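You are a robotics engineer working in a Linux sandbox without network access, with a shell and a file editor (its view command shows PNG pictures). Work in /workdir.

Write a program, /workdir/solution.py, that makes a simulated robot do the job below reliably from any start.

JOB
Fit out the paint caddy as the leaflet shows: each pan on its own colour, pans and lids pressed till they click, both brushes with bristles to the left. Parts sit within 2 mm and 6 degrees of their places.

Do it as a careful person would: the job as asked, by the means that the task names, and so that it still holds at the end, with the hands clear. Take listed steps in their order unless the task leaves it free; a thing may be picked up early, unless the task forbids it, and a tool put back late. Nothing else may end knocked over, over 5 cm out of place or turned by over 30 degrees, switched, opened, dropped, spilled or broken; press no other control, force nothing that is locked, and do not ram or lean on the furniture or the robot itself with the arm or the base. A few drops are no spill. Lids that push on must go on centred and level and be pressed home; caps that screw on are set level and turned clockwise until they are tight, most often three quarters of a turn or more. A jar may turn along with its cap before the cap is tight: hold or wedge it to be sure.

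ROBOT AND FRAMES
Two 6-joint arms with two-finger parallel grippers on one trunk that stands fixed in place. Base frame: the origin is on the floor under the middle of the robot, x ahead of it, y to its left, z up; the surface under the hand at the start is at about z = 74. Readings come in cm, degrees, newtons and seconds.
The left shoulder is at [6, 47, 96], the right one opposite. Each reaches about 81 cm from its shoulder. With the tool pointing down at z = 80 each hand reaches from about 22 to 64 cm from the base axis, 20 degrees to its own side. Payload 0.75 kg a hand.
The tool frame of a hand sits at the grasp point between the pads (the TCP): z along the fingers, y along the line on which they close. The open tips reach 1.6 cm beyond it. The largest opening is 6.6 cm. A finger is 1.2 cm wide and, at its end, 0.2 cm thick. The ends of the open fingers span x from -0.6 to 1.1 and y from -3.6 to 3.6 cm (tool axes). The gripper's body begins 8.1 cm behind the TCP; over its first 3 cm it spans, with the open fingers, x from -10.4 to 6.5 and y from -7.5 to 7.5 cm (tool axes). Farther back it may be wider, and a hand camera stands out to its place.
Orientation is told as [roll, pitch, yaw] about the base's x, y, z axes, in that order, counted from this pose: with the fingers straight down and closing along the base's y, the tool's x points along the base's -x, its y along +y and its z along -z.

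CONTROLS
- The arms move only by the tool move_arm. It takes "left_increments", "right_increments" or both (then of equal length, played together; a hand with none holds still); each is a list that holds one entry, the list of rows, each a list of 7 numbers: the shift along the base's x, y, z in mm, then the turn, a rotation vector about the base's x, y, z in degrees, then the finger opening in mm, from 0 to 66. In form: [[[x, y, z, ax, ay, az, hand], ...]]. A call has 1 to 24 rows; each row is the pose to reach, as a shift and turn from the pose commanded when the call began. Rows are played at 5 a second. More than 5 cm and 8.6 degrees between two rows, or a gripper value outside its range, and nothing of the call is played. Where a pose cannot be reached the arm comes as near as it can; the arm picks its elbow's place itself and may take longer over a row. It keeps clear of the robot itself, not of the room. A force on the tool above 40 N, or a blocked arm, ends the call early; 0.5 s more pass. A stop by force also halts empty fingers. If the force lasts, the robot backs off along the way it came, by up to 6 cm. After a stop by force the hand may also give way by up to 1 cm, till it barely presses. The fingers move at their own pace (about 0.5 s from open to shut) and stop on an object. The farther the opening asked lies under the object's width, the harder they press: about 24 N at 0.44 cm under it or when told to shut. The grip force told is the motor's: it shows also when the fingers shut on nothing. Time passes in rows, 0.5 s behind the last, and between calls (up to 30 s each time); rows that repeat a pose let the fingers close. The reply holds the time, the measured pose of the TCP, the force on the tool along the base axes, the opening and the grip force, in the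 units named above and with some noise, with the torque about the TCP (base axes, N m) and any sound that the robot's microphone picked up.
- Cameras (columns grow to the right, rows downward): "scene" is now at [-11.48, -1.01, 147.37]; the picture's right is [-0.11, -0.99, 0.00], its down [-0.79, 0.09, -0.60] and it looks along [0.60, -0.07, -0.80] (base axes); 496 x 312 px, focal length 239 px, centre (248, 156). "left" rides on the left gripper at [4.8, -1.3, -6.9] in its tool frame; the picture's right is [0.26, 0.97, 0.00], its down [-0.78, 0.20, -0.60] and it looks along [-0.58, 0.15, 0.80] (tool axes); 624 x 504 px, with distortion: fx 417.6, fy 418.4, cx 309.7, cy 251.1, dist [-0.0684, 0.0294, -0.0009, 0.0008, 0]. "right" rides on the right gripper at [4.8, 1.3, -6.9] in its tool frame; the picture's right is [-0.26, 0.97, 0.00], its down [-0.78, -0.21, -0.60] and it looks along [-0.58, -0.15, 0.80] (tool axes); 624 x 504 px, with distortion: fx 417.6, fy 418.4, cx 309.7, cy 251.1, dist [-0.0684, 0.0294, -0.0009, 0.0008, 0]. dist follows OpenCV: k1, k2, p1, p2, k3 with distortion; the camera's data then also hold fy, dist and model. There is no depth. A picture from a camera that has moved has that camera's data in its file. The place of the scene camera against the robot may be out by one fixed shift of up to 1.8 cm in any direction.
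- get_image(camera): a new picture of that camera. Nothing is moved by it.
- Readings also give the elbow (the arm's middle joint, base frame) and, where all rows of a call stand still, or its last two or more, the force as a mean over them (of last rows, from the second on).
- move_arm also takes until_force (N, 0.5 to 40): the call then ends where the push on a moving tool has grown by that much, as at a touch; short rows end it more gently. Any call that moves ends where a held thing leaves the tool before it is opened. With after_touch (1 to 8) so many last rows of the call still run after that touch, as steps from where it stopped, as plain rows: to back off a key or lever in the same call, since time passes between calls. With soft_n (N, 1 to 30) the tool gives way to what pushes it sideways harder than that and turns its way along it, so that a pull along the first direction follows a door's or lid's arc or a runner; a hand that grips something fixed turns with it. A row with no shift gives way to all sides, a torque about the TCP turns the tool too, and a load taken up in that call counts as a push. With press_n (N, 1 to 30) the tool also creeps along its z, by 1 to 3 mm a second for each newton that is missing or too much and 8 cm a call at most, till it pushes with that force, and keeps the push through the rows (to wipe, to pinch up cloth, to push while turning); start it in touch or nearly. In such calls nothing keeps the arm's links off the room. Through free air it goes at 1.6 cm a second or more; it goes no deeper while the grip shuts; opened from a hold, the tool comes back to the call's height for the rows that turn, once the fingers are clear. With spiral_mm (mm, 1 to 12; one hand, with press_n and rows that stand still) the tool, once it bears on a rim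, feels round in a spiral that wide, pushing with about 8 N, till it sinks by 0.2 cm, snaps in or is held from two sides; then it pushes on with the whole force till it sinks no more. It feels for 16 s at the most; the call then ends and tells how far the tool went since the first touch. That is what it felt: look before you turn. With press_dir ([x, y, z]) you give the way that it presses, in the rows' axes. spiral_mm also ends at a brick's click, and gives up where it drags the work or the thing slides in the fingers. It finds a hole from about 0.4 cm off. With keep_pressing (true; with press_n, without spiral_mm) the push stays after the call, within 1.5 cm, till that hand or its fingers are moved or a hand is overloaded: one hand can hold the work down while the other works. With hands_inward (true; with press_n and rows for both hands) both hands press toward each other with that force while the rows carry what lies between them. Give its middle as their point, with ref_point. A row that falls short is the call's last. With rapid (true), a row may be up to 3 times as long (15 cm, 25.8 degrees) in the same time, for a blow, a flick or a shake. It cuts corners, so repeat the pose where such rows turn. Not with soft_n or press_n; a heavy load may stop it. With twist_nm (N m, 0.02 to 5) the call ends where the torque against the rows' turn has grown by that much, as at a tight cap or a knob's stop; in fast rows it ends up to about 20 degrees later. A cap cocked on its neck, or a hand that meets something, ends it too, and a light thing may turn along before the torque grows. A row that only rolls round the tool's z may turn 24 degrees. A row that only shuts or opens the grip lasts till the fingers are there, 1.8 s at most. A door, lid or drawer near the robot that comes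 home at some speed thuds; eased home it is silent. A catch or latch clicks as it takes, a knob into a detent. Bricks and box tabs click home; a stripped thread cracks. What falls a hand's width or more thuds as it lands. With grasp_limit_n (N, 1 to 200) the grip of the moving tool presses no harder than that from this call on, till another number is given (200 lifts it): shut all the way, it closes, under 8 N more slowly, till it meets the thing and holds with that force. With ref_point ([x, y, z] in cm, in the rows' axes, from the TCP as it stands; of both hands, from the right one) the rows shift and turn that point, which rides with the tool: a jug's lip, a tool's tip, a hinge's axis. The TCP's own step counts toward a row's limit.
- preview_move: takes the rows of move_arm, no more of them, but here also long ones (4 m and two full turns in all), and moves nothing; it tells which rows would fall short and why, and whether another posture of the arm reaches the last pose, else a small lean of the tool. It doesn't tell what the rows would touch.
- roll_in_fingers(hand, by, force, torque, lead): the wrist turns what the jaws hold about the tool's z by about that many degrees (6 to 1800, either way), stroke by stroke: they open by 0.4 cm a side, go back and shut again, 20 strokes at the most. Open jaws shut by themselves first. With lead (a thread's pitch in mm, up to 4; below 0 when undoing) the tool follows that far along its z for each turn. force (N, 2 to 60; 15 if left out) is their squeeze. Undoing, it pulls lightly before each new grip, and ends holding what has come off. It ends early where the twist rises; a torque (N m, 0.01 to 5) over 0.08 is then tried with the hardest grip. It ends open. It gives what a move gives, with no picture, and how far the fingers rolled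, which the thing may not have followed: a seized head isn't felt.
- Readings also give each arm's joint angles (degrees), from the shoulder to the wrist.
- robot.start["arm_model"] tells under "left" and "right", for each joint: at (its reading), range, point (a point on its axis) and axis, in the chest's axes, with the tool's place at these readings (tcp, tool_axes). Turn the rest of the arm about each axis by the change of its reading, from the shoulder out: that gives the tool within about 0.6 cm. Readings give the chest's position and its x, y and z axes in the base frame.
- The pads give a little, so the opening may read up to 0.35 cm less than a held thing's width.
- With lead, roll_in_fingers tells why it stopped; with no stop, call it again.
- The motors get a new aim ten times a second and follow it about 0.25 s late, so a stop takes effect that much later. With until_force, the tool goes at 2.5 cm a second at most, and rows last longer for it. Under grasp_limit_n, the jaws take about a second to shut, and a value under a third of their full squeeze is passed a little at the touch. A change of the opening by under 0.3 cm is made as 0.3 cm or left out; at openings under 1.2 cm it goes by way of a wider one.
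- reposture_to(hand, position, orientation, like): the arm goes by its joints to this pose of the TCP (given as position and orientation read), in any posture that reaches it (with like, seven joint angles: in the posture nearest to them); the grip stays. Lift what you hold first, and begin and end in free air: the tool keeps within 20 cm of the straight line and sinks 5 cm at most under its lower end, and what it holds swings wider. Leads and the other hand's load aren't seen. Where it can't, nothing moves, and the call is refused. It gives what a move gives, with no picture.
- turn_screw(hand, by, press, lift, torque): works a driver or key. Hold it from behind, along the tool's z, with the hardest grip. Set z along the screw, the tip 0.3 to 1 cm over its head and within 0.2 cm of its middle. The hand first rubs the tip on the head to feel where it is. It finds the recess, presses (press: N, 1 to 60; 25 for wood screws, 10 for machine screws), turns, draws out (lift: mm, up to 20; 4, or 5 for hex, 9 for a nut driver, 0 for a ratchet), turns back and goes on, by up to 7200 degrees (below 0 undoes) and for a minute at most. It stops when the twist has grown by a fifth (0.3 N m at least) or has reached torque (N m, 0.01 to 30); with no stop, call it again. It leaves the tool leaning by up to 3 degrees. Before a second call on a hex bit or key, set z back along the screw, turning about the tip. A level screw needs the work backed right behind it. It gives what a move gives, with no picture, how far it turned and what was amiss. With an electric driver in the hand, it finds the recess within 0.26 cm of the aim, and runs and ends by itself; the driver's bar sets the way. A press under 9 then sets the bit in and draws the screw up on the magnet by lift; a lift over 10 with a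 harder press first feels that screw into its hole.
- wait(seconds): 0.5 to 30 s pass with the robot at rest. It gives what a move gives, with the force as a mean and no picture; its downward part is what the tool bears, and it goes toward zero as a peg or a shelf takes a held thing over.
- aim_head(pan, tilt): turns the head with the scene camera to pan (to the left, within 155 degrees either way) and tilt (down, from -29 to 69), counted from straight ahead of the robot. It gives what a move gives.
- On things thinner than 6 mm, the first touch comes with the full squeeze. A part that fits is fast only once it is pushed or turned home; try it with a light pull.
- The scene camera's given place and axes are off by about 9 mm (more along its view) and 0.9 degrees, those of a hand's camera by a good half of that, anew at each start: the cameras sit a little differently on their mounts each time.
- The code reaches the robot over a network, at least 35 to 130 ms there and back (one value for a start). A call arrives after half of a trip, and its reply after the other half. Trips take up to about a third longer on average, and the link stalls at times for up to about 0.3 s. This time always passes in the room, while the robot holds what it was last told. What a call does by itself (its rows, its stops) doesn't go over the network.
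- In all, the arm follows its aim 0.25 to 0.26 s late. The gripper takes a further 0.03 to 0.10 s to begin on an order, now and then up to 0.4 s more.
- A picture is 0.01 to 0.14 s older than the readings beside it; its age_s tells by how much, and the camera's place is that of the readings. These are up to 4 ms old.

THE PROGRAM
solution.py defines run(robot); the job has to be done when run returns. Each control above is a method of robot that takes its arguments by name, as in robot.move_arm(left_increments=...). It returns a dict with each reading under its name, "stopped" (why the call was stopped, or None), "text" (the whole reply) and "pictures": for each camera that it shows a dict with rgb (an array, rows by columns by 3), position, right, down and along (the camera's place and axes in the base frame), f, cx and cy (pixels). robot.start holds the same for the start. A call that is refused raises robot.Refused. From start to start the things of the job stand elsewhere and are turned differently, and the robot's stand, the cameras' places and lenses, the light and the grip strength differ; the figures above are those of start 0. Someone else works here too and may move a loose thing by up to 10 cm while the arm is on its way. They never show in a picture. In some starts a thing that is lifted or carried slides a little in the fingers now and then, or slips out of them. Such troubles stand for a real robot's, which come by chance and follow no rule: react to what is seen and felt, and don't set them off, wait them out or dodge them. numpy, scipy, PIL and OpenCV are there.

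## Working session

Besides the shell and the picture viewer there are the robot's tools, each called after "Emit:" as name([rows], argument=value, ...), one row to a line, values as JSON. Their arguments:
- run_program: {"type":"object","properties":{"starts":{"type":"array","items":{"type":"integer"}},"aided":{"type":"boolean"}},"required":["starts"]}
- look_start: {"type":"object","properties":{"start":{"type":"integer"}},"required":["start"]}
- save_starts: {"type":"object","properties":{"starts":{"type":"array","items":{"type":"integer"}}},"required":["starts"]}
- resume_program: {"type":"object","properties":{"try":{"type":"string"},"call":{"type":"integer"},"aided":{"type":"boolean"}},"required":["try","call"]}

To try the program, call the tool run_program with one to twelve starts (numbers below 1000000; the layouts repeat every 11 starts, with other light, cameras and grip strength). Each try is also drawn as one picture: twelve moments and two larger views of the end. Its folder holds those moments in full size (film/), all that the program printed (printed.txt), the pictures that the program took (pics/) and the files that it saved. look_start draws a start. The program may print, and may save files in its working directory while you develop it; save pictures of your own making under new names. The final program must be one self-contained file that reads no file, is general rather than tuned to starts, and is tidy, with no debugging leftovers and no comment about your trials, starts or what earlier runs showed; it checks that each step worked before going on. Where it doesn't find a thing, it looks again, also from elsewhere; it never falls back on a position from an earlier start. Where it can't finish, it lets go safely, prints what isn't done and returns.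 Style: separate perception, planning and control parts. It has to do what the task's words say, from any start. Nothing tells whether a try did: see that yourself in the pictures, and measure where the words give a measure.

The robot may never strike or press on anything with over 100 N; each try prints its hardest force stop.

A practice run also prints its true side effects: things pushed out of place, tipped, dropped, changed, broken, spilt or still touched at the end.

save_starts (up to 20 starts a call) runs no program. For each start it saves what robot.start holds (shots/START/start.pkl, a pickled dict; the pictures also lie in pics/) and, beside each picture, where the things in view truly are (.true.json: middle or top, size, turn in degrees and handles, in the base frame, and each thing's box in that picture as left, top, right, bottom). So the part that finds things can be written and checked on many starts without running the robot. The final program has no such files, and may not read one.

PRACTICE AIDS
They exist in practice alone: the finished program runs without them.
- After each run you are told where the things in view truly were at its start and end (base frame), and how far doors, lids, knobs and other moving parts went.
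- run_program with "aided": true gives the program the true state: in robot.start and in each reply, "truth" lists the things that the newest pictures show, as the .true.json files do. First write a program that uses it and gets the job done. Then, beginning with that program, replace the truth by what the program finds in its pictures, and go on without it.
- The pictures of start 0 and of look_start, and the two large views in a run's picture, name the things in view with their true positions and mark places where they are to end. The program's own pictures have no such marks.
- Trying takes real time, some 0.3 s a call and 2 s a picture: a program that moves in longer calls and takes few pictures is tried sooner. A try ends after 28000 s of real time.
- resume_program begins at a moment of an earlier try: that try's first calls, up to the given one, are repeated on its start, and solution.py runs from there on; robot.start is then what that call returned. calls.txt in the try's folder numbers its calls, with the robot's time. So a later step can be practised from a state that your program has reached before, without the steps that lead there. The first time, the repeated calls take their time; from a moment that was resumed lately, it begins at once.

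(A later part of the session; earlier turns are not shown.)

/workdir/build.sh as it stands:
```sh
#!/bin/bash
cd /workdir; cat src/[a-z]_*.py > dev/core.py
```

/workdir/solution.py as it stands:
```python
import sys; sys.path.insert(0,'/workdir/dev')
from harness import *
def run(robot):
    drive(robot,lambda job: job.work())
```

```bash
cd /workdir && for d in runs/025*/ runs/024*/; do echo $d; grep -E "true_up|find_in brush" $d/trace.txt | cut -c1-200; done
```

```text
runs/025_start36/
[449] true_up shift -0.4499999999999982 rel [ 0.04 -0.07  0.14 -1.12 -0.91  0.09]
[454] find_in brush sits=False [ 0.09 -0.04  0.    0.    0.   -0.12] s0.83 T[([28.7, 8.0, 76.9], [76.1, 77.7], 90, -176.0)] [([33.6, 2.7], -86.0)]
[468] true_up shift -0.22999999999999798 rel [ 0.04 -0.06  0.   -0.45 -0.66 -0.16]
[472] find_in brush sits=False [ 0.11 -0.06 -0.    0.    0.   -0.08] s0.83 T[([28.7, 8.0, 76.9], [76.1, 77.7], 90, -176.0)] [([33.6, 2.7], -86.0)]
[488] true_up shift -0.30999999999999805 rel [ 0.05  0.    0.01 -0.24 -0.58 -0.03]
[492] find_in brush sits=True [ 0.07  0.02  0.   -0.    0.    0.25] s0.83 T[([28.6, 8.0, 76.9], [76.1, 77.7], 90, -176.0)] [([33.6, 2.7], -86.0)]
[515] true_up shift -0.28999999999999804 rel [ 0.01  0.02  0.1  -0.56 -0.64 -0.34]
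[520] find_in brush sits=False [ 0.09  0.07 -0.    0.    0.   -0.45] s0.81 T[([25.5, 7.8, 76.9], [76.1, 77.7], 90, -177.0)] [([33.6, 2.7], -86.0)]
[534] true_up shift -0.22999999999999798 rel [-0.03 -0.05 -0.01 -0.23 -0.48 -0.23]
[538] find_in brush sits=True [-0.01 -0.07  0.    0.    0.   -0.09] s0.80 T[([25.7, 7.7, 76.9], [76.1, 77.7], 90, -176.0)] [([33.6, 2.7], -86.0)]
[548] find_in brush sits=True [ 0.07  0.05  0.   -0.    0.    0.77] s0.90 T[([28.6, 8.0, 76.9], [76.1, 77.7], 90, -176.0)] [([33.6, 2.7], -86.0)]
[550] find_in brush sits=True [ 0.01 -0.03 -0.    0.    0.   -0.  ] s0.81 T[([28.6, 8.0, 76.9], [76.1, 77.7], 90, -176.0), ([25.7, 7.7, 76.9], [76.1, 77.7], 90, -176.0)] [([33.6, 2.7], -86.0)]
runs/025_start41/
[452] true_up shift -0.009999999999997797 rel [-0.01  0.    0.    0.    0.    0.  ]
[456] find_in brush sits=True [-0.05  0.   -0.   -0.    0.   -0.12] s0.88 T[([28.7, 8.1, 76.9], [76.1, 77.7], 90, -180.0)] [([33.4, 2.7], -89.0)]
[470] true_up shift -0.06999999999999786 rel [ 0.03  0.03  0.03  0.01 -0.1   0.1 ]
[474] find_in brush sits=True [ 0.03  0.02 -0.    0.    0.   -0.32] s0.80 T[([28.7, 8.1, 76.9], [76.1, 77.7], 90, -180.0), ([25.7, 8.1, 76.9], [76.1, 77.7], 90, -179.0)] [([33.4, 2.7], -89.0)]
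[484] find_in brush sits=True [-0.05  0.01 -0.   -0.    0.   -0.12] s0.79 T[([28.7, 8.1, 76.9], [76.1, 77.7], 90, -180.0)] [([33.4, 2.7], -89.0)]
[486] find_in brush sits=True [ 0.05  0.02 -0.    0.    0.   -0.4 ] s0.85 T[([28.7, 8.1, 76.9], [76.1, 77.7], 90, -180.0), ([25.7, 8.1, 76.9], [76.1, 77.7], 90, -179.0)] [([33.4, 2.7], -89.0)]
runs/024_start33/
[596] true_up rel [ 0.01 -0.01 -0.12  0.03  0.38 -0.06]
[600] find_in brush sits=True [-0.03 -0.03  0.    0.    0.   -0.03] s0.74 T[([28.5, 8.6, 76.9], [76.1, 77.7], 90, 180.0)] [([33.1, 3.0], -90.0)]
[618] true_up rel [ 0.02 -0.03  0.25  0.37  0.38 -0.16]
[622] find_in brush sits=True [-0.05 -0.   -0.   -0.    0.    0.13] s0.79 T[([25.4, 8.6, 76.9], [76.1, 77.7], 90, -180.0)] [([33.1, 3.0], -90.0)]
runs/024_start34/
[570] true_up rel [ 0.02 -0.04  0.05 -0.15 -0.24  0.09]
[574] find_in brush sits=True [-0.05 -0.03  0.    0.    0.   -0.14] s0.76 T[([28.4, 7.8, 76.9], [76.1, 77.7], 90, -176.0)] [([33.4, 2.6], -86.0)]
[591] true_up rel [ 0.15 -0.06  0.2  -0.21  0.06 -0.03]
[595] find_in brush sits=True [-0.01 -0.06 -0.    0.    0.   -0.1 ] s0.78 T[([25.4, 7.7, 76.9], [76.1, 77.7], 90, -176.0)] [([33.4, 2.6], -86.0)]
runs/024_start35/
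[511] true_up rel [ 0.01 -0.    0.2   0.02  0.09 -0.01]
[515] find_in brush sits=True [0.08 0.03 0.   0.   0.   0.02] s0.75 T[([30.1, 7.8, 76.9], [76.1, 77.7], 90, -178.0)] [([35.0, 2.2], -88.0)]
[530] true_up rel [ 0.02  0.12 -0.1   0.11  0.11 -0.09]
[534] find_in brush sits=True [ 0.07  0.12 -0.    0.    0.   -0.12] s0.75 T[([27.0, 7.7, 76.9], [76.1, 77.7], 90, -178.0)] [([35.0, 2.2], -88.0)]
runs/024_start36/
[930] true_up rel [-0.04 -0.   -0.15  0.11 -0.15  0.17]
[934] find_in brush sits=False [-0.26 -0.    0.   -0.    0.    0.21] s0.75 T[([28.5, 8.2, 76.9], [76.1, 77.7], 90, -177.0)] [([33.4, 3.0], -87.0)]
[947] true_up rel [-0.01  0.03  0.04  0.19 -0.06  0.08]
[951] find_in brush sits=True [-0.04  0.04  0.   -0.    0.    0.33] s0.75 T[([28.4, 8.4, 76.9], [76.1, 77.7], 90, -177.0)] [([33.4, 3.0], -87.0)]
[974] true_up rel [ 0.15 -0.12  0.35 -0.82 -0.4   0.05]
[978] find_in brush sits=False [ 0.91 -0.08  0.   -0.    0.    0.19] s0.62 T[([25.5, 8.3, 76.9], [76.1, 77.7], 90, -177.0)] [([33.4, 3.0], -87.0)]
[991] true_up rel [-0.03 -0.04  0.07 -0.27  0.14 -0.04]
[995] find_in brush sits=False [-1.   -0.01 -0.   -0.    0.    0.14] s0.56 T[([25.5, 7.4, 76.9], [76.1, 77.7], 90, -177.0)] [([33.4, 3.0], -87.0)]
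[1008] true_up rel [-0.04 -0.04  0.    0.15  0.31 -0.01]
[1012] find_in brush sits=False [-0.24 -0.02  0.   -0.    0.   -0.1 ] s0.62 T[([28.4, 8.4, 76.9], [76.1, 77.7], 90, -177.0), ([25.5, 8.3, 76.9], [76.1, 77.7], 90, -177.0)] [([33.4, 3.0], -87.0)]
[1029] true_up rel [-0.04 -0.    0.02  0.29 -0.01 -0.15]
[1033] find_in brush sits=False [ 0.16  0.02  0.    0.    0.   -0.08] s0.69 T[([25.4, 8.5, 76.9], [76.1, 77.7], 90, -177.0)] [([33.4, 3.0], -87.0)]
runs/024_start37/
[501] true_up rel [-0.02 -0.03  0.05 -0.04 -0.01  0.21]
[505] find_in brush sits=True [-0.    0.1  -0.    0.    0.   -0.07] s0.77 T[([29.1, 8.1, 76.9], [76.1, 77.7], 90, 179.0)] [([33.7, 2.4], -91.0)]
[526] true_up rel [ 0.02  0.06 -0.1   2.16  2.49 -0.1 ]
[530] find_in brush sits=True [ 0.03  0.02  0.    0.    0.   -0.53] s0.75 T[([26.1, 8.2, 76.9], [76.1, 77.7], 90, 179.0)] [([33.7, 2.4], -91.0)]
runs/024_start38/
[487] true_up rel [0.03 0.01 0.13 0.08 0.29 0.12]
[491] find_in brush sits=True [-0.03  0.09  0.    0.    0.   -0.27] s0.76 T[([29.3, 7.6, 76.9], [76.1, 77.7], 90, -180.0)] [([34.1, 2.0], -89.0)]
[510] true_up rel [-0.02  0.06 -0.05 -0.02  0.07 -0.03]
[514] find_in brush sits=True [ 0.06  0.05 -0.   -0.    0.    0.26] s0.80 T[([26.3, 7.7, 76.9], [76.1, 77.7], 90, 2.0)] [([34.1, 2.0], -89.0)]
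runs/024_start39/
[563] true_up rel [ 0.02 -0.02  0.15  0.14  0.2  -0.11]
[567] find_in brush sits=True [-0.07 -0.03 -0.    0.   -0.   -0.36] s0.80 T[([28.1, 7.9, 76.9], [76.3, 77.6], 90, -175.0)] [([33.2, 2.8], -85.0)]
[586] true_up rel [ 0.03  0.11 -0.25  0.31  0.05 -0.24]
[590] find_in brush sits=True [ 0.01  0.02  0.   -0.    0.    0.41] s0.77 T[([25.0, 7.7, 76.9], [76.1, 77.7], 90, -174.0)] [([33.2, 2.8], -85.0)]
runs/024_start40/
[514] true_up rel [ 0.03 -0.07 -0.16  0.14 -0.01 -0.35]
[518] find_in brush sits=True [ 0.06 -0.03 -0.    0.    0.   -0.24] s0.75 T[([30.6, 7.6, 76.9], [76.1, 77.7], 90, 177.0)] [([34.9, 1.6], -93.0)]
[534] true_up rel [ 0.02  0.    0.1  -0.12 -0.09 -0.07]
[538] find_in brush sits=True [ 0.07  0.02 -0.   -0.    0.   -0.43] s0.66 T[([27.5, 7.7, 76.9], [76.1, 77.7], 90, 176.0)] [([34.9, 1.6], -93.0)]
runs/024_start41/
runs/024_start42/
[487] true_up rel [ 0.02 -0.01  0.45  0.32  0.59  0.16]
[491] find_in brush sits=True [ 0.08 -0.01  0.    0.    0.   -0.26] s0.77 T[([28.8, 8.0, 76.9], [76.1, 77.7], 90, -180.0)] [([33.4, 2.3], -90.0)]
[510] true_up rel [ 0.11 -0.03  0.17 -0.31 -0.81  0.28]
[514] find_in brush sits=False [ 0.18  0.02 -0.   -0.    0.    0.54] s0.77 T[([28.8, 8.0, 76.9], [76.1, 77.7], 90, -180.0), ([25.8, 8.2, 76.9], [76.1, 77.7], 90, -179.0)] [([33.4, 2.3], -90.0)]
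[533] true_up rel [-0.04 -0.04  0.1   0.07  0.1  -0.02]
[537] find_in brush sits=True [-0.04 -0.05 -0.    0.    0.   -0.22] s0.71 T[([28.8, 8.0, 76.9], [76.1, 77.7], 90, -180.0), ([25.8, 7.9, 76.9], [76.1, 77.7], 90, -180.0)] [([33.4, 2.3], -90.0)]
runs/024_start43/
[1180] true_up rel [ 0.05 -0.02  0.15  0.15  0.37 -0.03]
[1184] find_in brush sits=True [ 0.    0.01  0.   -0.    0.    0.12] s0.76 T[([26.6, 8.8, 76.9], [76.1, 77.7], 90, -174.0)] [([31.8, 3.6], -84.0)]
[1201] true_up rel [-0.02 -0.06  0.15 -0.   -0.32  0.06]
[1205] find_in brush sits=False [-0.22 -0.03  0.    0.    0.   -0.18] s0.72 T[([23.7, 8.3, 76.9], [76.1, 77.7], 90, -174.0)] [([31.8, 3.6], -84.0)]
[1217] true_up rel [-0.02  0.07 -0.01  0.63  0.34  0.11]
[1221] find_in brush sits=True [-0.05  0.09 -0.   -0.   -0.   -0.23] s0.74 T[([23.5, 8.5, 76.9], [76.1, 77.7], 90, -175.0)] [([31.8, 3.7], -84.0)]
```

```bash
cd /workdir && sed -i 's/^TAMPING_PUSHES = .*/TAMPING_PUSHES = (10.0, 13.0, 16.0)/' src/i_hand.py && ./build.sh && cp dev/core.py solution.py && python -c "import solution"
```

```text
(no output)
```

Emit:
run_program(starts=[44], aided=false)

```text
start 44: the program ran to its end; ended at 806 s after 457 calls; force stops 0; side effects: none; picture: runs/026_start44/film.png
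truly, at the start (base frame, cm): paint caddy middle [47.9, -3.4, 75.6], turned -95.0 degrees; steel water cup middle [47.0, -39.6, 75.8], turned -2.0 degrees; china mixing dish middle [48.0, -33.5, 74.9], turned 165.0 degrees; pocket brush middle [70.1, -23.8, 76.0], turned -178.0 degrees; steel water cup middle [48.1, -24.9, 75.8], turned 90.0 degrees; china mixing dish middle [53.0, -48.3, 74.9], turned 135.0 degrees; pocket brush middle [74.5, -23.5, 76.0], turned -178.0 degrees; white paint pan middle [46.8, 34.5, 74.8], turned -165.0 degrees; yellow paint pan middle [34.7, 33.8, 74.8], turned 124.0 degrees; orange paint pan middle [55.4, 21.3, 74.8], turned -80.0 degrees; red paint pan middle [47.8, 18.9, 74.8], turned 125.0 degrees; pink paint pan middle [48.4, 43.7, 74.8], turned -109.0 degrees; purple paint pan middle [37.7, 25.8, 74.8], turned 96.0 degrees; blue paint pan middle [63.0, 24.0, 74.8], turned -102.0 degrees; teal paint pan middle [54.1, 37.0, 74.8], turned 131.0 degrees; green paint pan middle [40.9, 20.0, 74.8], turned -86.0 degrees
truly, at the end (base frame, cm): paint caddy middle [33.7, 2.4, 75.6], turned -93.0 degrees; china mixing dish middle [31.7, -3.9, 76.2], turned -158.0 degrees; pocket brush middle [29.4, 8.1, 76.9], turned 177.0 degrees; china mixing dish middle [31.4, -9.7, 76.2], turned 180.0 degrees; pocket brush middle [26.3, 8.3, 76.9], turned 177.0 degrees; white paint pan middle [40.2, 15.4, 76.1], turned 87.0 degrees; yellow paint pan middle [40.1, 12.5, 76.1], turned 88.0 degrees; orange paint pan middle [40.0, 9.6, 76.1], turned -92.0 degrees; red paint pan middle [39.8, 6.7, 76.1], turned 87.0 degrees; pink paint pan middle [39.7, 3.8, 76.1], turned 87.0 degrees; purple paint pan middle [39.6, 0.9, 76.1], turned 87.0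 degrees; blue paint pan middle [34.2, 15.7, 76.1], turned 88.0 degrees; teal paint pan middle [34.1, 12.8, 76.1], turned 87.0 degrees; green paint pan middle [34.0, 9.9, 76.1], turned -93.0 degrees; gold paint pan middle [33.8, 7.0, 76.1], turned -92.0 degrees; brown paint pan middle [33.7, 4.1, 76.1], turned 87.0 degrees
The caddy is fitted out.
```

View /workdir/runs/026_start44/film.png

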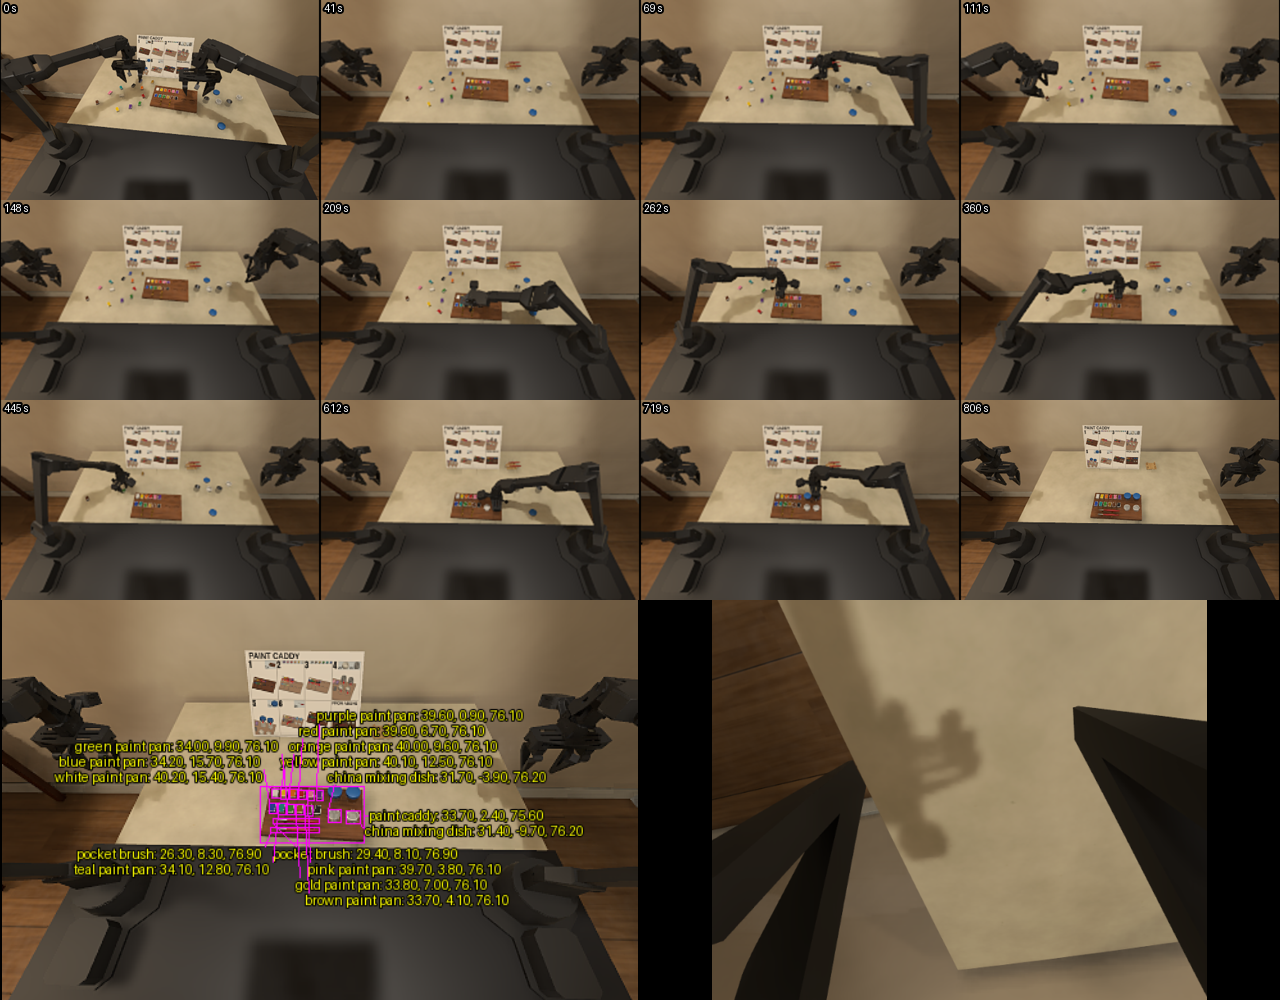

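```bash
cd /workdir && ls runs/026_start44 runs/026_start44/film && cat runs/026_start44/printed.txt; cp solution.py tmp/solution_026.py
```

```text
runs/026_start44:
calls.txt
film
film.png
pics
printed.txt
solution.py

runs/026_start44/film:
00_0s.png
01_41s.png
02_69s.png
03_111s.png
04_148s.png
05_209s.png
06_262s.png
07_360s.png
08_445s.png
09_612s.png
10_719s.png
11_806s.png
The caddy is fitted out.
```

```bash
cd /workdir && cp dev/driver_full.py solution.py && cat solution.py
```

```text
import sys; sys.path.insert(0,'/workdir/dev')
from harness import *
def run(robot):
    drive(robot,lambda job: job.work())
```

Emit:
run_program(starts=[45,46,47,48,49,50,51,52,53,54,55], aided=true)

```text
start 45: the program ran to its end; ended at 945 s after 548 calls; force stops 0; side effects: none; picture: runs/027_start45/film.png
truly, at the start (base frame, cm): paint caddy middle [47.5, -4.2, 75.6], turned -82.0 degrees; steel water cup middle [65.2, -5.4, 75.8], turned 20.0 degrees; china mixing dish middle [51.0, -45.1, 74.9], turned 88.0 degrees; pocket brush middle [66.8, -31.8, 76.0], turned -158.0 degrees; steel water cup middle [40.8, -45.3, 75.8], turned -96.0 degrees; china mixing dish middle [63.2, -48.4, 74.9], turned -156.0 degrees; pocket brush middle [70.9, -30.0, 76.0], turned -158.0 degrees; white paint pan middle [52.7, 41.8, 74.8], turned -75.0 degrees; yellow paint pan middle [36.9, 32.4, 74.8], turned 85.0 degrees; orange paint pan middle [59.8, 28.2, 74.8], turned -119.0 degrees; red paint pan middle [58.0, 19.5, 74.8], turned -74.0 degrees; pink paint pan middle [60.2, 34.7, 74.8], turned -60.0 degrees; purple paint pan middle [33.5, 16.8, 74.8], turned 35.0 degrees; blue paint pan middle [46.5, 28.0, 74.8], turned 141.0 degrees;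 teal paint pan middle [68.2, 25.9, 74.8], turned 145.0 degrees; green paint pan middle [52.4, 23.2, 74.8], turned -156.0 degrees
truly, at the end (base frame, cm): paint caddy middle [33.6, 2.8, 75.6], turned -88.0 degrees; china mixing dish middle [32.1, -3.7, 76.2], turned 176.0 degrees; pocket brush middle [28.8, 8.2, 76.9], turned -179.0 degrees; china mixing dish middle [32.2, -9.5, 76.2], turned -16.0 degrees; pocket brush middle [25.8, 8.1, 76.9], turned -178.0 degrees; white paint pan middle [39.1, 16.2, 76.1], turned -88.0 degrees; yellow paint pan middle [39.2, 13.3, 76.1], turned 92.0 degrees; orange paint pan middle [39.3, 10.4, 76.1], turned 92.0 degrees; red paint pan middle [39.4, 7.5, 76.1], turned 92.0 degrees; pink paint pan middle [39.5, 4.6, 76.1], turned -89.0 degrees; purple paint pan middle [39.6, 1.7, 76.1], turned 92.0 degrees; blue paint pan middle [33.1, 16.1, 76.1], turned 91.0 degrees; teal paint pan middle [33.2, 13.2, 76.1], turned 92.0 degrees; green paint pan middle [33.3, 10.3, 76.1], turned 92.0 degrees; gold paint pan middle [33.4, 7.4, 76.1], turned 92.0 degrees; brown paint pan middle [33.5, 4.5, 76.1], turned -88.0 degrees
Trying again: the dish does not go into its place
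The caddy is fitted out.

start 46: the program ran to its end; ended at 886 s after 541 calls; force stops 0; side effects: none; picture: runs/027_start46/film.png
truly, at the start (base frame, cm): paint caddy middle [56.9, 8.0, 75.6], turned -88.0 degrees; steel water cup middle [38.5, 9.4, 75.8], turned -60.0 degrees; china mixing dish middle [37.1, -34.2, 74.9], turned 136.0 degrees; pocket brush middle [63.7, -23.0, 76.0], turned -168.0 degrees; steel water cup middle [53.5, -27.0, 75.8], turned -173.0 degrees; china mixing dish middle [39.9, -12.5, 74.9], turned -137.0 degrees; pocket brush middle [68.0, -22.0, 76.0], turned -168.0 degrees; white paint pan middle [51.0, 40.9, 74.8], turned -142.0 degrees; yellow paint pan middle [31.5, 32.2, 74.8], turned -125.0 degrees; orange paint pan middle [67.5, 32.6, 74.8], turned -11.0 degrees; red paint pan middle [55.5, 29.8, 74.8], turned 36.0 degrees; pink paint pan middle [63.9, 52.8, 74.8], turned -67.0 degrees; purple paint pan middle [39.5, 19.5, 74.8], turned -28.0 degrees; blue paint pan middle [57.8, 36.5, 74.8], turned 71.0 degrees; teal paint pan middle [69.8, 41.0, 74.8], turned 167.0 degrees; green paint pan middle [41.6, 32.6, 74.8], turned 165.0 degrees
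truly, at the end (base frame, cm): paint caddy middle [34.9, 2.5, 75.6], turned -87.0 degrees; steel water cup middle [41.0, -3.6, 77.1], turned -41.0 degrees; china mixing dish middle [33.5, -4.0, 76.2], turned -138.0 degrees; pocket brush middle [30.0, 7.7, 76.9], turned -177.0 degrees; steel water cup middle [41.3, -9.4, 77.1], turned -156.0 degrees; china mixing dish middle [33.9, -9.8, 76.2], turned -103.0 degrees; pocket brush middle [26.9, 7.6, 76.9], turned -177.0 degrees; white paint pan middle [40.1, 16.1, 76.1], turned 93.0 degrees; yellow paint pan middle [40.3, 13.2, 76.1], turned -87.0 degrees; orange paint pan middle [40.5, 10.3, 76.1], turned -87.0 degrees; red paint pan middle [40.6, 7.4, 76.1], turned -87.0 degrees; pink paint pan middle [40.8, 4.5, 76.1], turned -87.0 degrees; purple paint pan middle [40.9, 1.6, 76.1], turned -87.0 degrees; blue paint pan middle [34.2, 15.8, 76.1], turned -87.0 degrees; teal paint pan middle [34.3, 12.9, 76.1], turned 93.0 degrees; green paint pan middle [34.5, 10.0, 76.1], turned 93.0 degrees
The caddy is fitted out.

start 47: the program ran to its end; ended at 893 s after 523 calls; force stops 0; side effects: none; picture: runs/027_start47/film.png
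truly, at the start (base frame, cm): paint caddy middle [45.3, 10.9, 75.6], turned 35.0 degrees; steel water cup middle [47.5, -21.3, 75.8], turned 13.0 degrees; china mixing dish middle [58.8, -32.5, 74.9], turned 148.0 degrees; pocket brush middle [67.6, -14.2, 76.0], turned 149.0 degrees; steel water cup middle [36.8, -25.4, 75.8], turned -4.0 degrees; china mixing dish middle [30.5, -25.3, 74.9], turned 157.0 degrees; pocket brush middle [71.4, -16.4, 76.0], turned 149.0 degrees; white paint pan middle [54.9, 53.5, 74.8], turned -126.0 degrees; yellow paint pan middle [37.0, 41.2, 74.8], turned -53.0 degrees; orange paint pan middle [68.3, 40.6, 74.8], turned 175.0 degrees; red paint pan middle [47.4, 34.2, 74.8], turned 3.0 degrees; pink paint pan middle [72.3, 47.4, 74.8], turned -71.0 degrees; purple paint pan middle [32.3, 30.6, 74.8], turned 5.0 degrees; blue paint pan middle [53.5, 35.0, 74.8], turned 144.0 degrees; teal paint pan middle [55.6, 41.2, 74.8], turned -141.0 degrees; green paint pan middle [40.8, 36.0, 74.8], turned 53.0 degrees
truly, at the end (base frame, cm): paint caddy middle [34.0, 2.9, 75.6], turned -87.0 degrees; china mixing dish middle [32.9, -9.4, 76.2], turned 180.0 degrees; pocket brush middle [29.0, 8.2, 76.9], turned -176.0 degrees; china mixing dish middle [32.6, -3.6, 76.2], turned -122.0 degrees; pocket brush middle [26.0, 8.0, 76.9], turned -176.0 degrees; white paint pan middle [39.1, 16.5, 76.1], turned 94.0 degrees; yellow paint pan middle [39.3, 13.6, 76.1], turned -86.0 degrees; orange paint pan middle [39.5, 10.7, 76.1], turned 94.0 degrees; red paint pan middle [39.6, 7.8, 76.1], turned -86.0 degrees; pink paint pan middle [39.8, 4.9, 76.1], turned 94.0 degrees; purple paint pan middle [40.0, 2.0, 76.1], turned -87.0 degrees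; blue paint pan middle [33.1, 16.2, 76.1], turned 93.0 degrees; teal paint pan middle [33.3, 13.3, 76.1], turned 93.0 degrees; green paint pan middle [33.5, 10.4, 76.1], turned -86.0 degrees; gold paint pan middle [33.6, 7.5, 76.1], turned -86.0 degrees; brown paint pan middle [33.8, 4.6, 76.1], turned -86.0 degrees
The caddy is fitted out.

start 48: the program ran to its end; ended at 903 s after 540 calls; force stops 0; side effects: none; picture: runs/027_start48/film.png
truly, at the start (base frame, cm): paint caddy middle [55.0, 6.6, 75.6], turned -144.0 degrees; steel water cup middle [35.9, -16.9, 75.8], turned 168.0 degrees; china mixing dish middle [61.3, -25.5, 74.9], turned 18.0 degrees; pocket brush middle [67.5, -19.3, 76.0], turned 174.0 degrees; steel water cup middle [62.2, -13.9, 75.8], turned 2.0 degrees; china mixing dish middle [61.6, -40.9, 74.9], turned 108.0 degrees; pocket brush middle [71.9, -19.6, 76.0], turned 174.0 degrees; white paint pan middle [47.9, 59.9, 74.8], turned 67.0 degrees; yellow paint pan middle [37.9, 29.9, 74.8], turned -73.0 degrees; orange paint pan middle [67.1, 38.4, 74.8], turned -25.0 degrees; red paint pan middle [55.2, 28.8, 74.8], turned 7.0 degrees; pink paint pan middle [46.9, 45.0, 74.8], turned -108.0 degrees; purple paint pan middle [46.5, 25.8, 74.8], turned 94.0 degrees; blue paint pan middle [60.9, 32.6, 74.8], turned 113.0 degrees; teal paint pan middle [73.7, 45.5, 74.8], turned -55.0 degrees; green paint pan middle [44.7, 33.4, 74.8], turned -110.0 degrees
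truly, at the end (base frame, cm): paint caddy middle [33.3, 2.3, 75.6], turned -87.0 degrees; steel water cup middle [39.4, -3.9, 77.1], turned -166.0 degrees; china mixing dish middle [32.2, -9.9, 76.2], turned -45.0 degrees; pocket brush middle [28.5, 7.6, 76.9], turned -177.0 degrees; steel water cup middle [39.6, -9.7, 77.1], turned 73.0 degrees; china mixing dish middle [31.9, -4.1, 76.2], turned -164.0 degrees; pocket brush middle [25.4, 7.5, 76.9], turned -177.0 degrees; white paint pan middle [38.7, 15.9, 76.1], turned -87.0 degrees; yellow paint pan middle [38.8, 13.0, 76.1], turned -87.0 degrees; orange paint pan middle [38.9, 10.1, 76.1], turned -87.0 degrees; red paint pan middle [39.1, 7.2, 76.1], turned -87.0 degrees; pink paint pan middle [39.2, 4.3, 76.1], turned 93.0 degrees; purple paint pan middle [39.3, 1.4, 76.1], turned 93.0 degrees; blue paint pan middle [32.7, 15.6, 76.1], turned 92.0 degrees; teal paint pan middle [32.8, 12.7, 76.1], turned 93.0 degrees; green paint pan middle [32.9, 9.8, 76.1], turned -87.0 degrees
Trying again: the left arm was stopped in row 19 (left hand): the held thing left the tool; the commanded pose is now the measured one
Trying again: the caddy does not show
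Trying again: the caddy does not show
Trying again: the caddy does not show
Trying again: the caddy does not show
Trying again: the caddy does not show
Trying again: the fingers did not close on the yellow
Trying again: a part is not where it was
The caddy is fitted out.

start 49: the program ran to its end; ended at 842 s after 497 calls; force stops 0; side effects: none; picture: runs/027_start49/film.png
truly, at the start (base frame, cm): paint caddy middle [47.8, 2.4, 75.6], turned -1.0 degrees; steel water cup middle [36.8, -34.2, 75.8], turned -126.0 degrees; china mixing dish middle [46.1, -41.6, 74.9], turned -141.0 degrees; pocket brush middle [66.4, -34.7, 76.0], turned -176.0 degrees; steel water cup middle [42.9, -12.2, 75.8], turned -103.0 degrees; china mixing dish middle [68.3, -21.6, 74.9], turned -25.0 degrees; pocket brush middle [70.7, -34.3, 76.0], turned -176.0 degrees; white paint pan middle [47.4, 31.2, 74.8], turned -138.0 degrees; orange paint pan middle [45.0, 16.8, 74.8], turned 138.0 degrees; red paint pan middle [51.1, 17.3, 74.8], turned -114.0 degrees; pink paint pan middle [62.9, 37.5, 74.8], turned -37.0 degrees; purple paint pan middle [27.7, 7.7, 74.8], turned -100.0 degrees; blue paint pan middle [49.3, 25.3, 74.8], turned -86.0 degrees; teal paint pan middle [51.3, 36.9, 74.8], turned -107.0 degrees; green paint pan middle [35.6, 22.5, 74.8], turned 70.0 degrees; gold paint pan middle [57.6, 24.6, 74.8], turned -78.0 degrees
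truly, at the end (base frame, cm): paint caddy middle [34.0, 2.4, 75.6], turned -89.0 degrees; china mixing dish middle [32.4, -4.0, 76.2], turned -44.0 degrees; pocket brush middle [29.3, 7.9, 76.9], turned -179.0 degrees; steel water cup middle [39.9, -9.7, 77.1], turned -104.0 degrees; china mixing dish middle [32.5, -9.8, 76.2], turned 46.0 degrees; pocket brush middle [26.4, 7.8, 76.9], turned -179.0 degrees; white paint pan middle [39.8, 15.8, 76.1], turned 91.0 degrees; yellow paint pan middle [39.8, 12.9, 76.1], turned -89.0 degrees; orange paint pan middle [39.9, 10.0, 76.1], turned 92.0 degrees; red paint pan middle [39.9, 7.1, 76.1], turned -89.0 degrees; pink paint pan middle [39.9, 4.2, 76.1], turned -89.0 degrees; purple paint pan middle [40.0, 1.3, 76.1], turned 91.0 degrees; blue paint pan middle [33.8, 15.7, 76.1], turned -89.0 degrees; teal paint pan middle [33.8, 12.8, 76.1], turned -89.0 degrees; green paint pan middle [33.9, 9.9, 76.1], turned 91.0 degrees; gold paint pan middle [33.9, 7.0, 76.1], turned -89.0 degrees
The caddy is fitted out.

start 50: the program ran to its end; ended at 2933 s after 1716 calls; force stops 5, the hardest at 40 N; side effects: none; picture: runs/027_start50/film.png
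truly, at the start (base frame, cm): paint caddy middle [55.3, 1.0, 75.6], turned -6.0 degrees; steel water cup middle [67.1, -38.9, 75.8], turned 162.0 degrees; china mixing dish middle [66.1, -26.3, 74.9], turned 137.0 degrees; pocket brush middle [72.0, -26.4, 76.0], turned 177.0 degrees; steel water cup middle [56.1, -18.6, 75.8], turned 78.0 degrees; china mixing dish middle [64.0, -48.1, 74.9], turned -113.0 degrees; pocket brush middle [76.4, -26.5, 76.0], turned 177.0 degrees; white paint pan middle [43.5, 47.1, 74.8], turned 145.0 degrees; yellow paint pan middle [32.9, 33.0, 74.8], turned -106.0 degrees; orange paint pan middle [53.7, 30.4, 74.8], turned -123.0 degrees; red paint pan middle [59.4, 18.9, 74.8], turned 108.0 degrees; pink paint pan middle [62.9, 45.6, 74.8], turned 74.0 degrees; purple paint pan middle [32.1, 12.5, 74.8], turned 28.0 degrees; blue paint pan middle [53.9, 21.5, 74.8], turned 94.0 degrees; teal paint pan middle [63.9, 27.2, 74.8], turned 139.0 degrees; green paint pan middle [39.1, 24.6, 74.8], turned 71.0 degrees
truly, at the end (base frame, cm): paint caddy middle [33.4, 2.5, 75.6], turned -86.0 degrees; steel water cup middle [42.9, -3.9, 77.6], turned 174.0 degrees; china mixing dish middle [37.5, -4.9, 76.7], turned -72.0 degrees; pocket brush middle [28.4, 7.7, 76.9], turned -177.0 degrees; steel water cup middle [35.0, -1.6, 77.6], turned 16.0 degrees; china mixing dish middle [32.0, -4.0, 76.2], turned -9.0 degrees; pocket brush middle [25.5, 7.6, 76.9], turned -176.0 degrees; white paint pan middle [38.5, 16.1, 76.1], turned 94.0 degrees; yellow paint pan middle [38.7, 13.3, 76.1], turned -86.0 degrees; orange paint pan middle [38.9, 10.4, 76.1], turned 94.0 degrees; red paint pan middle [39.1, 7.5, 76.1], turned 94.0 degrees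; pink paint pan middle [39.2, 4.6, 76.1], turned -87.0 degrees; purple paint pan middle [39.5, 1.7, 76.1], turned -86.0 degrees; blue paint pan middle [32.5, 15.8, 76.1], turned 94.0 degrees; teal paint pan middle [32.7, 12.9, 76.1], turned 94.0 degrees; green paint pan middle [32.9, 10.0, 76.1], turned 94.0 degrees
Trying again: the right arm was stopped in row 11 (right hand): the held thing left the tool; the commanded pose is now the measured one
Trying again: a part is not where it was
Trying again: a part is not where it was
Trying again: a part is not where it was
Trying again: a part is not where it was
Trying again: a part is not where it was
Trying again: a part is not where it was
Trying again: a part is not where it was
Trying again: a part is not where it was
Trying again: a part is not where it was
Trying again: the cup does not show in the fingers
Trying again: the cup does not show in the fingers
Trying again: the right arm was stopped in row 8 (right hand): the force on the tool passed its limit at 40 N (the readings are from after the stop); the commanded pose is now the measured one
Trying again: the right arm was stopped in row 2 (right hand): the force on the tool passed its limit at 40 N (the readings are from after the stop); the commanded pose is now the measured one
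Trying again: the right arm was stopped in row 5 (right hand): the force on the tool passed its limit at 40 N (the readings are from after the stop); the commanded pose is now the measured one
Giving up: no cup shows anywhere
Trying again: the right arm was stopped in row 5 (right hand): the force on the tool passed its limit at 40 N (the readings are from after the stop); the commanded pose is now the measured one
Trying again: the right arm was stopped in row 4 (right hand): the held thing left the tool; the commanded pose is now the measured one
Trying again: the right arm cannot reach [40.2 -2.2 87.3]
Giving up: no lid shows anywhere
Not done: dish, cup, lid, lid

start 51: the program ran to its end; ended at 913 s after 548 calls; force stops 0; side effects: none; picture: runs/027_start51/film.png
truly, at the start (base frame, cm): paint caddy middle [55.1, -8.7, 75.6], turned 91.0 degrees; steel water cup middle [70.2, -23.8, 75.8], turned 44.0 degrees; china mixing dish middle [34.1, -37.4, 74.9], turned 84.0 degrees; pocket brush middle [61.1, -37.0, 76.0], turned 176.0 degrees; steel water cup middle [32.9, -11.6, 75.8], turned -121.0 degrees; china mixing dish middle [72.2, -54.4, 74.9], turned -156.0 degrees; pocket brush middle [65.5, -37.2, 76.0], turned 176.0 degrees; white paint pan middle [53.3, 33.0, 74.8], turned -120.0 degrees; yellow paint pan middle [44.9, 28.5, 74.8], turned -60.0 degrees; orange paint pan middle [63.2, 25.2, 74.8], turned -9.0 degrees; red paint pan middle [51.7, 12.4, 74.8], turned -102.0 degrees; pink paint pan middle [61.4, 33.0, 74.8], turned -48.0 degrees; purple paint pan middle [41.6, 10.5, 74.8], turned 91.0 degrees; blue paint pan middle [57.7, 18.8, 74.8], turned -104.0 degrees; teal paint pan middle [72.5, 29.0, 74.8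], turned 168.0 degrees; green paint pan middle [45.6, 16.3, 74.8], turned 173.0 degrees
truly, at the end (base frame, cm): paint caddy middle [33.8, 2.5, 75.6], turned -89.0 degrees; china mixing dish middle [32.2, -3.9, 76.2], turned 169.0 degrees; pocket brush middle [29.1, 8.0, 76.9], turned -178.0 degrees; china mixing dish middle [32.4, -9.7, 76.2], turned -58.0 degrees; pocket brush middle [26.0, 7.9, 76.9], turned -178.0 degrees; white paint pan middle [39.5, 16.0, 76.1], turned 91.0 degrees; yellow paint pan middle [39.5, 13.1, 76.1], turned -88.0 degrees; orange paint pan middle [39.6, 10.2, 76.1], turned -88.0 degrees; red paint pan middle [39.7, 7.3, 76.1], turned -88.0 degrees; pink paint pan middle [39.7, 4.4, 76.1], turned -89.0 degrees; purple paint pan middle [39.8, 1.5, 76.1], turned 91.0 degrees; blue paint pan middle [33.5, 15.8, 76.1], turned -88.0 degrees; teal paint pan middle [33.5, 12.9, 76.1], turned 91.0 degrees; green paint pan middle [33.6, 10.0, 76.1], turned 91.0 degrees; gold paint pan middle [33.7, 7.1, 76.1], turned 91.0 degrees; brown paint pan middle [33.7, 4.2, 76.1], turned 92.0 degrees
The caddy is fitted out.

start 52: the program ran to its end; ended at 949 s after 565 calls; force stops 0; side effects: none; picture: runs/027_start52/film.png
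truly, at the start (base frame, cm): paint caddy middle [60.4, 2.0, 75.6], turned -88.0 degrees; steel water cup middle [41.3, -19.9, 75.8], turned 157.0 degrees; china mixing dish middle [52.3, -21.1, 74.9], turned 46.0 degrees; pocket brush middle [70.1, -30.9, 76.0], turned -178.0 degrees; steel water cup middle [43.0, -8.5, 75.8], turned 121.0 degrees; china mixing dish middle [41.0, -29.6, 74.9], turned -77.0 degrees; pocket brush middle [74.5, -30.7, 76.0], turned -178.0 degrees; white paint pan middle [48.8, 42.8, 74.8], turned 46.0 degrees; yellow paint pan middle [42.1, 33.9, 74.8], turned 111.0 degrees; orange paint pan middle [59.6, 29.0, 74.8], turned 102.0 degrees; red paint pan middle [46.2, 14.4, 74.8], turned -139.0 degrees; pink paint pan middle [61.1, 44.3, 74.8], turned 155.0 degrees; purple paint pan middle [37.1, 23.0, 74.8], turned -134.0 degrees; blue paint pan middle [47.7, 23.1, 74.8], turned -171.0 degrees; teal paint pan middle [66.3, 39.6, 74.8], turned -112.0 degrees; green paint pan middle [52.6, 22.9, 74.8], turned -106.0 degrees
truly, at the end (base frame, cm): paint caddy middle [33.6, 3.1, 75.6], turned -87.0 degrees; steel water cup middle [40.0, -8.8, 77.1], turned 167.0 degrees; china mixing dish middle [32.5, -9.1, 76.2], turned 66.0 degrees; pocket brush middle [28.7, 8.4, 76.9], turned -177.0 degrees; steel water cup middle [39.6, -3.0, 77.1], turned 108.0 degrees; china mixing dish middle [32.2, -3.4, 76.2], turned 19.0 degrees; pocket brush middle [25.7, 8.3, 76.9], turned -177.0 degrees; white paint pan middle [38.8, 16.7, 76.1], turned -87.0 degrees; yellow paint pan middle [39.0, 13.8, 76.1], turned 94.0 degrees; orange paint pan middle [39.1, 10.9, 76.1], turned 93.0 degrees; red paint pan middle [39.3, 8.0, 76.1], turned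 -87.0 degrees; pink paint pan middle [39.4, 5.1, 76.1], turned 93.0 degrees; purple paint pan middle [39.6, 2.2, 76.1], turned -87.0 degrees; blue paint pan middle [32.8, 16.4, 76.1], turned 93.0 degrees; teal paint pan middle [33.0, 13.5, 76.1], turned 93.0 degrees; green paint pan middle [33.1, 10.6, 76.1], turned -87.0 degrees
Trying again: the left arm was stopped in row 16 (left hand): the held thing left the tool; the commanded pose is now the measured one
Trying again: the left arm cannot reach [56.5  7.3 78.1]
Trying again: the left arm was stopped in row 6 (left hand): the held thing left the tool; the commanded pose is now the measured one
The caddy is fitted out.

start 53: the program ran to its end; ended at 895 s after 526 calls; force stops 0; side effects: none; picture: runs/027_start53/film.png
truly, at the start (base frame, cm): paint caddy middle [43.9, -6.1, 75.6], turned 5.0 degrees; steel water cup middle [41.8, -47.2, 75.8], turned -104.0 degrees; china mixing dish middle [34.3, -41.7, 74.9], turned 108.0 degrees; pocket brush middle [64.4, -33.0, 76.0], turned 156.0 degrees; steel water cup middle [51.6, -33.1, 75.8], turned -165.0 degrees; china mixing dish middle [31.5, -28.7, 74.9], turned -88.0 degrees; pocket brush middle [68.5, -34.7, 76.0], turned 156.0 degrees; white paint pan middle [45.9, 39.9, 74.8], turned 176.0 degrees; yellow paint pan middle [29.8, 27.1, 74.8], turned -109.0 degrees; orange paint pan middle [55.6, 22.0, 74.8], turned 152.0 degrees; red paint pan middle [43.7, 9.3, 74.8], turned 23.0 degrees; pink paint pan middle [52.6, 40.2, 74.8], turned -37.0 degrees; purple paint pan middle [49.2, 15.7, 74.8], turned 163.0 degrees; blue paint pan middle [40.2, 16.8, 74.8], turned 0.0 degrees; teal paint pan middle [66.6, 32.6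, 74.8], turned 106.0 degrees; green paint pan middle [43.4, 27.2, 74.8], turned 5.0 degrees
truly, at the end (base frame, cm): paint caddy middle [33.4, 2.5, 75.6], turned -88.0 degrees; china mixing dish middle [31.9, -3.9, 76.2], turned -162.0 degrees; pocket brush middle [28.6, 7.9, 76.9], turned -178.0 degrees; china mixing dish middle [32.1, -9.8, 76.2], turned -74.0 degrees; pocket brush middle [25.6, 7.8, 76.9], turned -178.0 degrees; white paint pan middle [38.9, 16.0, 76.1], turned 92.0 degrees; yellow paint pan middle [39.0, 13.1, 76.1], turned -88.0 degrees; orange paint pan middle [39.1, 10.2, 76.1], turned 92.0 degrees; red paint pan middle [39.2, 7.3, 76.1], turned 92.0 degrees; pink paint pan middle [39.3, 4.4, 76.1], turned -88.0 degrees; purple paint pan middle [39.3, 1.5, 76.1], turned 92.0 degrees; blue paint pan middle [32.9, 15.8, 76.1], turned -88.0 degrees; teal paint pan middle [33.0, 12.9, 76.1], turned 92.0 degrees; green paint pan middle [33.1, 10.0, 76.1], turned -88.0 degrees; gold paint pan middle [33.2, 7.1, 76.1], turned 92.0 degrees; brown paint pan middle [33.3, 4.2, 76.1], turned 92.0 degrees
Trying again: the cup does not show in the fingers
The caddy is fitted out.

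start 54: the program ran to its end; ended at 914 s after 521 calls; force stops 0; side effects: none; picture: runs/027_start54/film.png
truly, at the start (base frame, cm): paint caddy middle [51.3, -2.5, 75.6], turned -2.0 degrees; steel water cup middle [41.4, -35.2, 75.8], turned -26.0 degrees; china mixing dish middle [28.3, -28.6, 74.9], turned 115.0 degrees; pocket brush middle [61.0, -35.0, 76.0], turned -172.0 degrees; steel water cup middle [66.6, -20.1, 75.8], turned 33.0 degrees; china mixing dish middle [75.0, -36.2, 74.9], turned -142.0 degrees; pocket brush middle [65.3, -34.3, 76.0], turned -172.0 degrees; white paint pan middle [53.2, 48.4, 74.8], turned -40.0 degrees; yellow paint pan middle [34.3, 32.1, 74.8], turned 162.0 degrees; orange paint pan middle [57.1, 30.4, 74.8], turned -132.0 degrees; red paint pan middle [55.6, 12.4, 74.8], turned -79.0 degrees; pink paint pan middle [56.2, 40.4, 74.8], turned 120.0 degrees; purple paint pan middle [41.6, 18.6, 74.8], turned 22.0 degrees; blue paint pan middle [51.0, 25.1, 74.8], turned -29.0 degrees; teal paint pan middle [74.1, 27.9, 74.8], turned -62.0 degrees; green paint pan middle [36.0, 14.8, 74.8], turned -43.0 degrees
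truly, at the end (base frame, cm): paint caddy middle [33.2, 2.3, 75.6], turned -87.0 degrees; china mixing dish middle [31.8, -4.2, 76.2], turned -162.0 degrees; pocket brush middle [28.3, 7.6, 76.9], turned -177.0 degrees; china mixing dish middle [32.0, -9.9, 76.2], turned -58.0 degrees; pocket brush middle [25.2, 7.5, 76.9], turned -177.0 degrees; white paint pan middle [38.5, 15.9, 76.1], turned -87.0 degrees; yellow paint pan middle [38.6, 13.0, 76.1], turned 93.0 degrees; orange paint pan middle [38.8, 10.1, 76.1], turned 93.0 degrees; red paint pan middle [38.9, 7.2, 76.1], turned -87.0 degrees; pink paint pan middle [39.1, 4.3, 76.1], turned 93.0 degrees; purple paint pan middle [39.2, 1.4, 76.1], turned 93.0 degrees; blue paint pan middle [32.5, 15.6, 76.1], turned -87.0 degrees; teal paint pan middle [32.6, 12.7, 76.1], turned 92.0 degrees; green paint pan middle [32.8, 9.8, 76.1], turned -87.0 degrees; gold paint pan middle [32.9, 6.9, 76.1], turned 93.0 degrees; brown paint pan middle [33.1, 4.0, 76.1], turned 93.0 degrees
Trying again: the right arm was stopped in row 16 (right hand): the held thing left the tool; the commanded pose is now the measured one
The caddy is fitted out.

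start 55: the program ran to its end; ended at 813 s after 462 calls; force stops 0; side effects: none; picture: runs/027_start55/film.png
truly, at the start (base frame, cm): paint caddy middle [47.9, -3.4, 75.6], turned -95.0 degrees; steel water cup middle [47.0, -39.6, 75.8], turned -2.0 degrees; china mixing dish middle [48.0, -33.5, 74.9], turned 165.0 degrees; pocket brush middle [70.1, -23.8, 76.0], turned -178.0 degrees; steel water cup middle [48.1, -24.9, 75.8], turned 90.0 degrees; china mixing dish middle [53.0, -48.3, 74.9], turned 135.0 degrees; pocket brush middle [74.5, -23.5, 76.0], turned -178.0 degrees; white paint pan middle [46.8, 34.5, 74.8], turned -165.0 degrees; yellow paint pan middle [34.7, 33.8, 74.8], turned 124.0 degrees; orange paint pan middle [55.4, 21.3, 74.8], turned -80.0 degrees; red paint pan middle [47.8, 18.9, 74.8], turned 125.0 degrees; pink paint pan middle [48.4, 43.7, 74.8], turned -109.0 degrees; purple paint pan middle [37.7, 25.8, 74.8], turned 96.0 degrees; blue paint pan middle [63.0, 24.0, 74.8], turned -102.0 degrees; teal paint pan middle [54.1, 37.0, 74.8], turned 131.0 degrees; green paint pan middle [40.9, 20.0, 74.8], turned -86.0 degrees
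truly, at the end (base frame, cm): paint caddy middle [33.5, 2.6, 75.6], turned -93.0 degrees; china mixing dish middle [31.4, -3.8, 76.2], turned -158.0 degrees; pocket brush middle [29.2, 8.3, 76.9], turned 177.0 degrees; china mixing dish middle [31.1, -9.5, 76.2], turned 178.0 degrees; pocket brush middle [26.2, 8.5, 76.9], turned 177.0 degrees; white paint pan middle [40.2, 15.5, 76.1], turned 87.0 degrees; yellow paint pan middle [40.0, 12.6, 76.1], turned 87.0 degrees; orange paint pan middle [39.9, 9.7, 76.1], turned -93.0 degrees; red paint pan middle [39.7, 6.8, 76.1], turned 87.0 degrees; pink paint pan middle [39.5, 3.9, 76.1], turned 87.0 degrees; purple paint pan middle [39.4, 1.0, 76.1], turned 87.0 degrees; blue paint pan middle [34.2, 15.8, 76.1], turned 87.0 degrees; teal paint pan middle [34.0, 12.9, 76.1], turned 87.0 degrees; green paint pan middle [33.9, 10.0, 76.1], turned -93.0 degrees; gold paint pan middle [33.7, 7.2, 76.1], turned 87.0 degrees; brown paint pan middle [33.5, 4.3, 76.1], turned 87.0 degrees
The caddy is fitted out.
```

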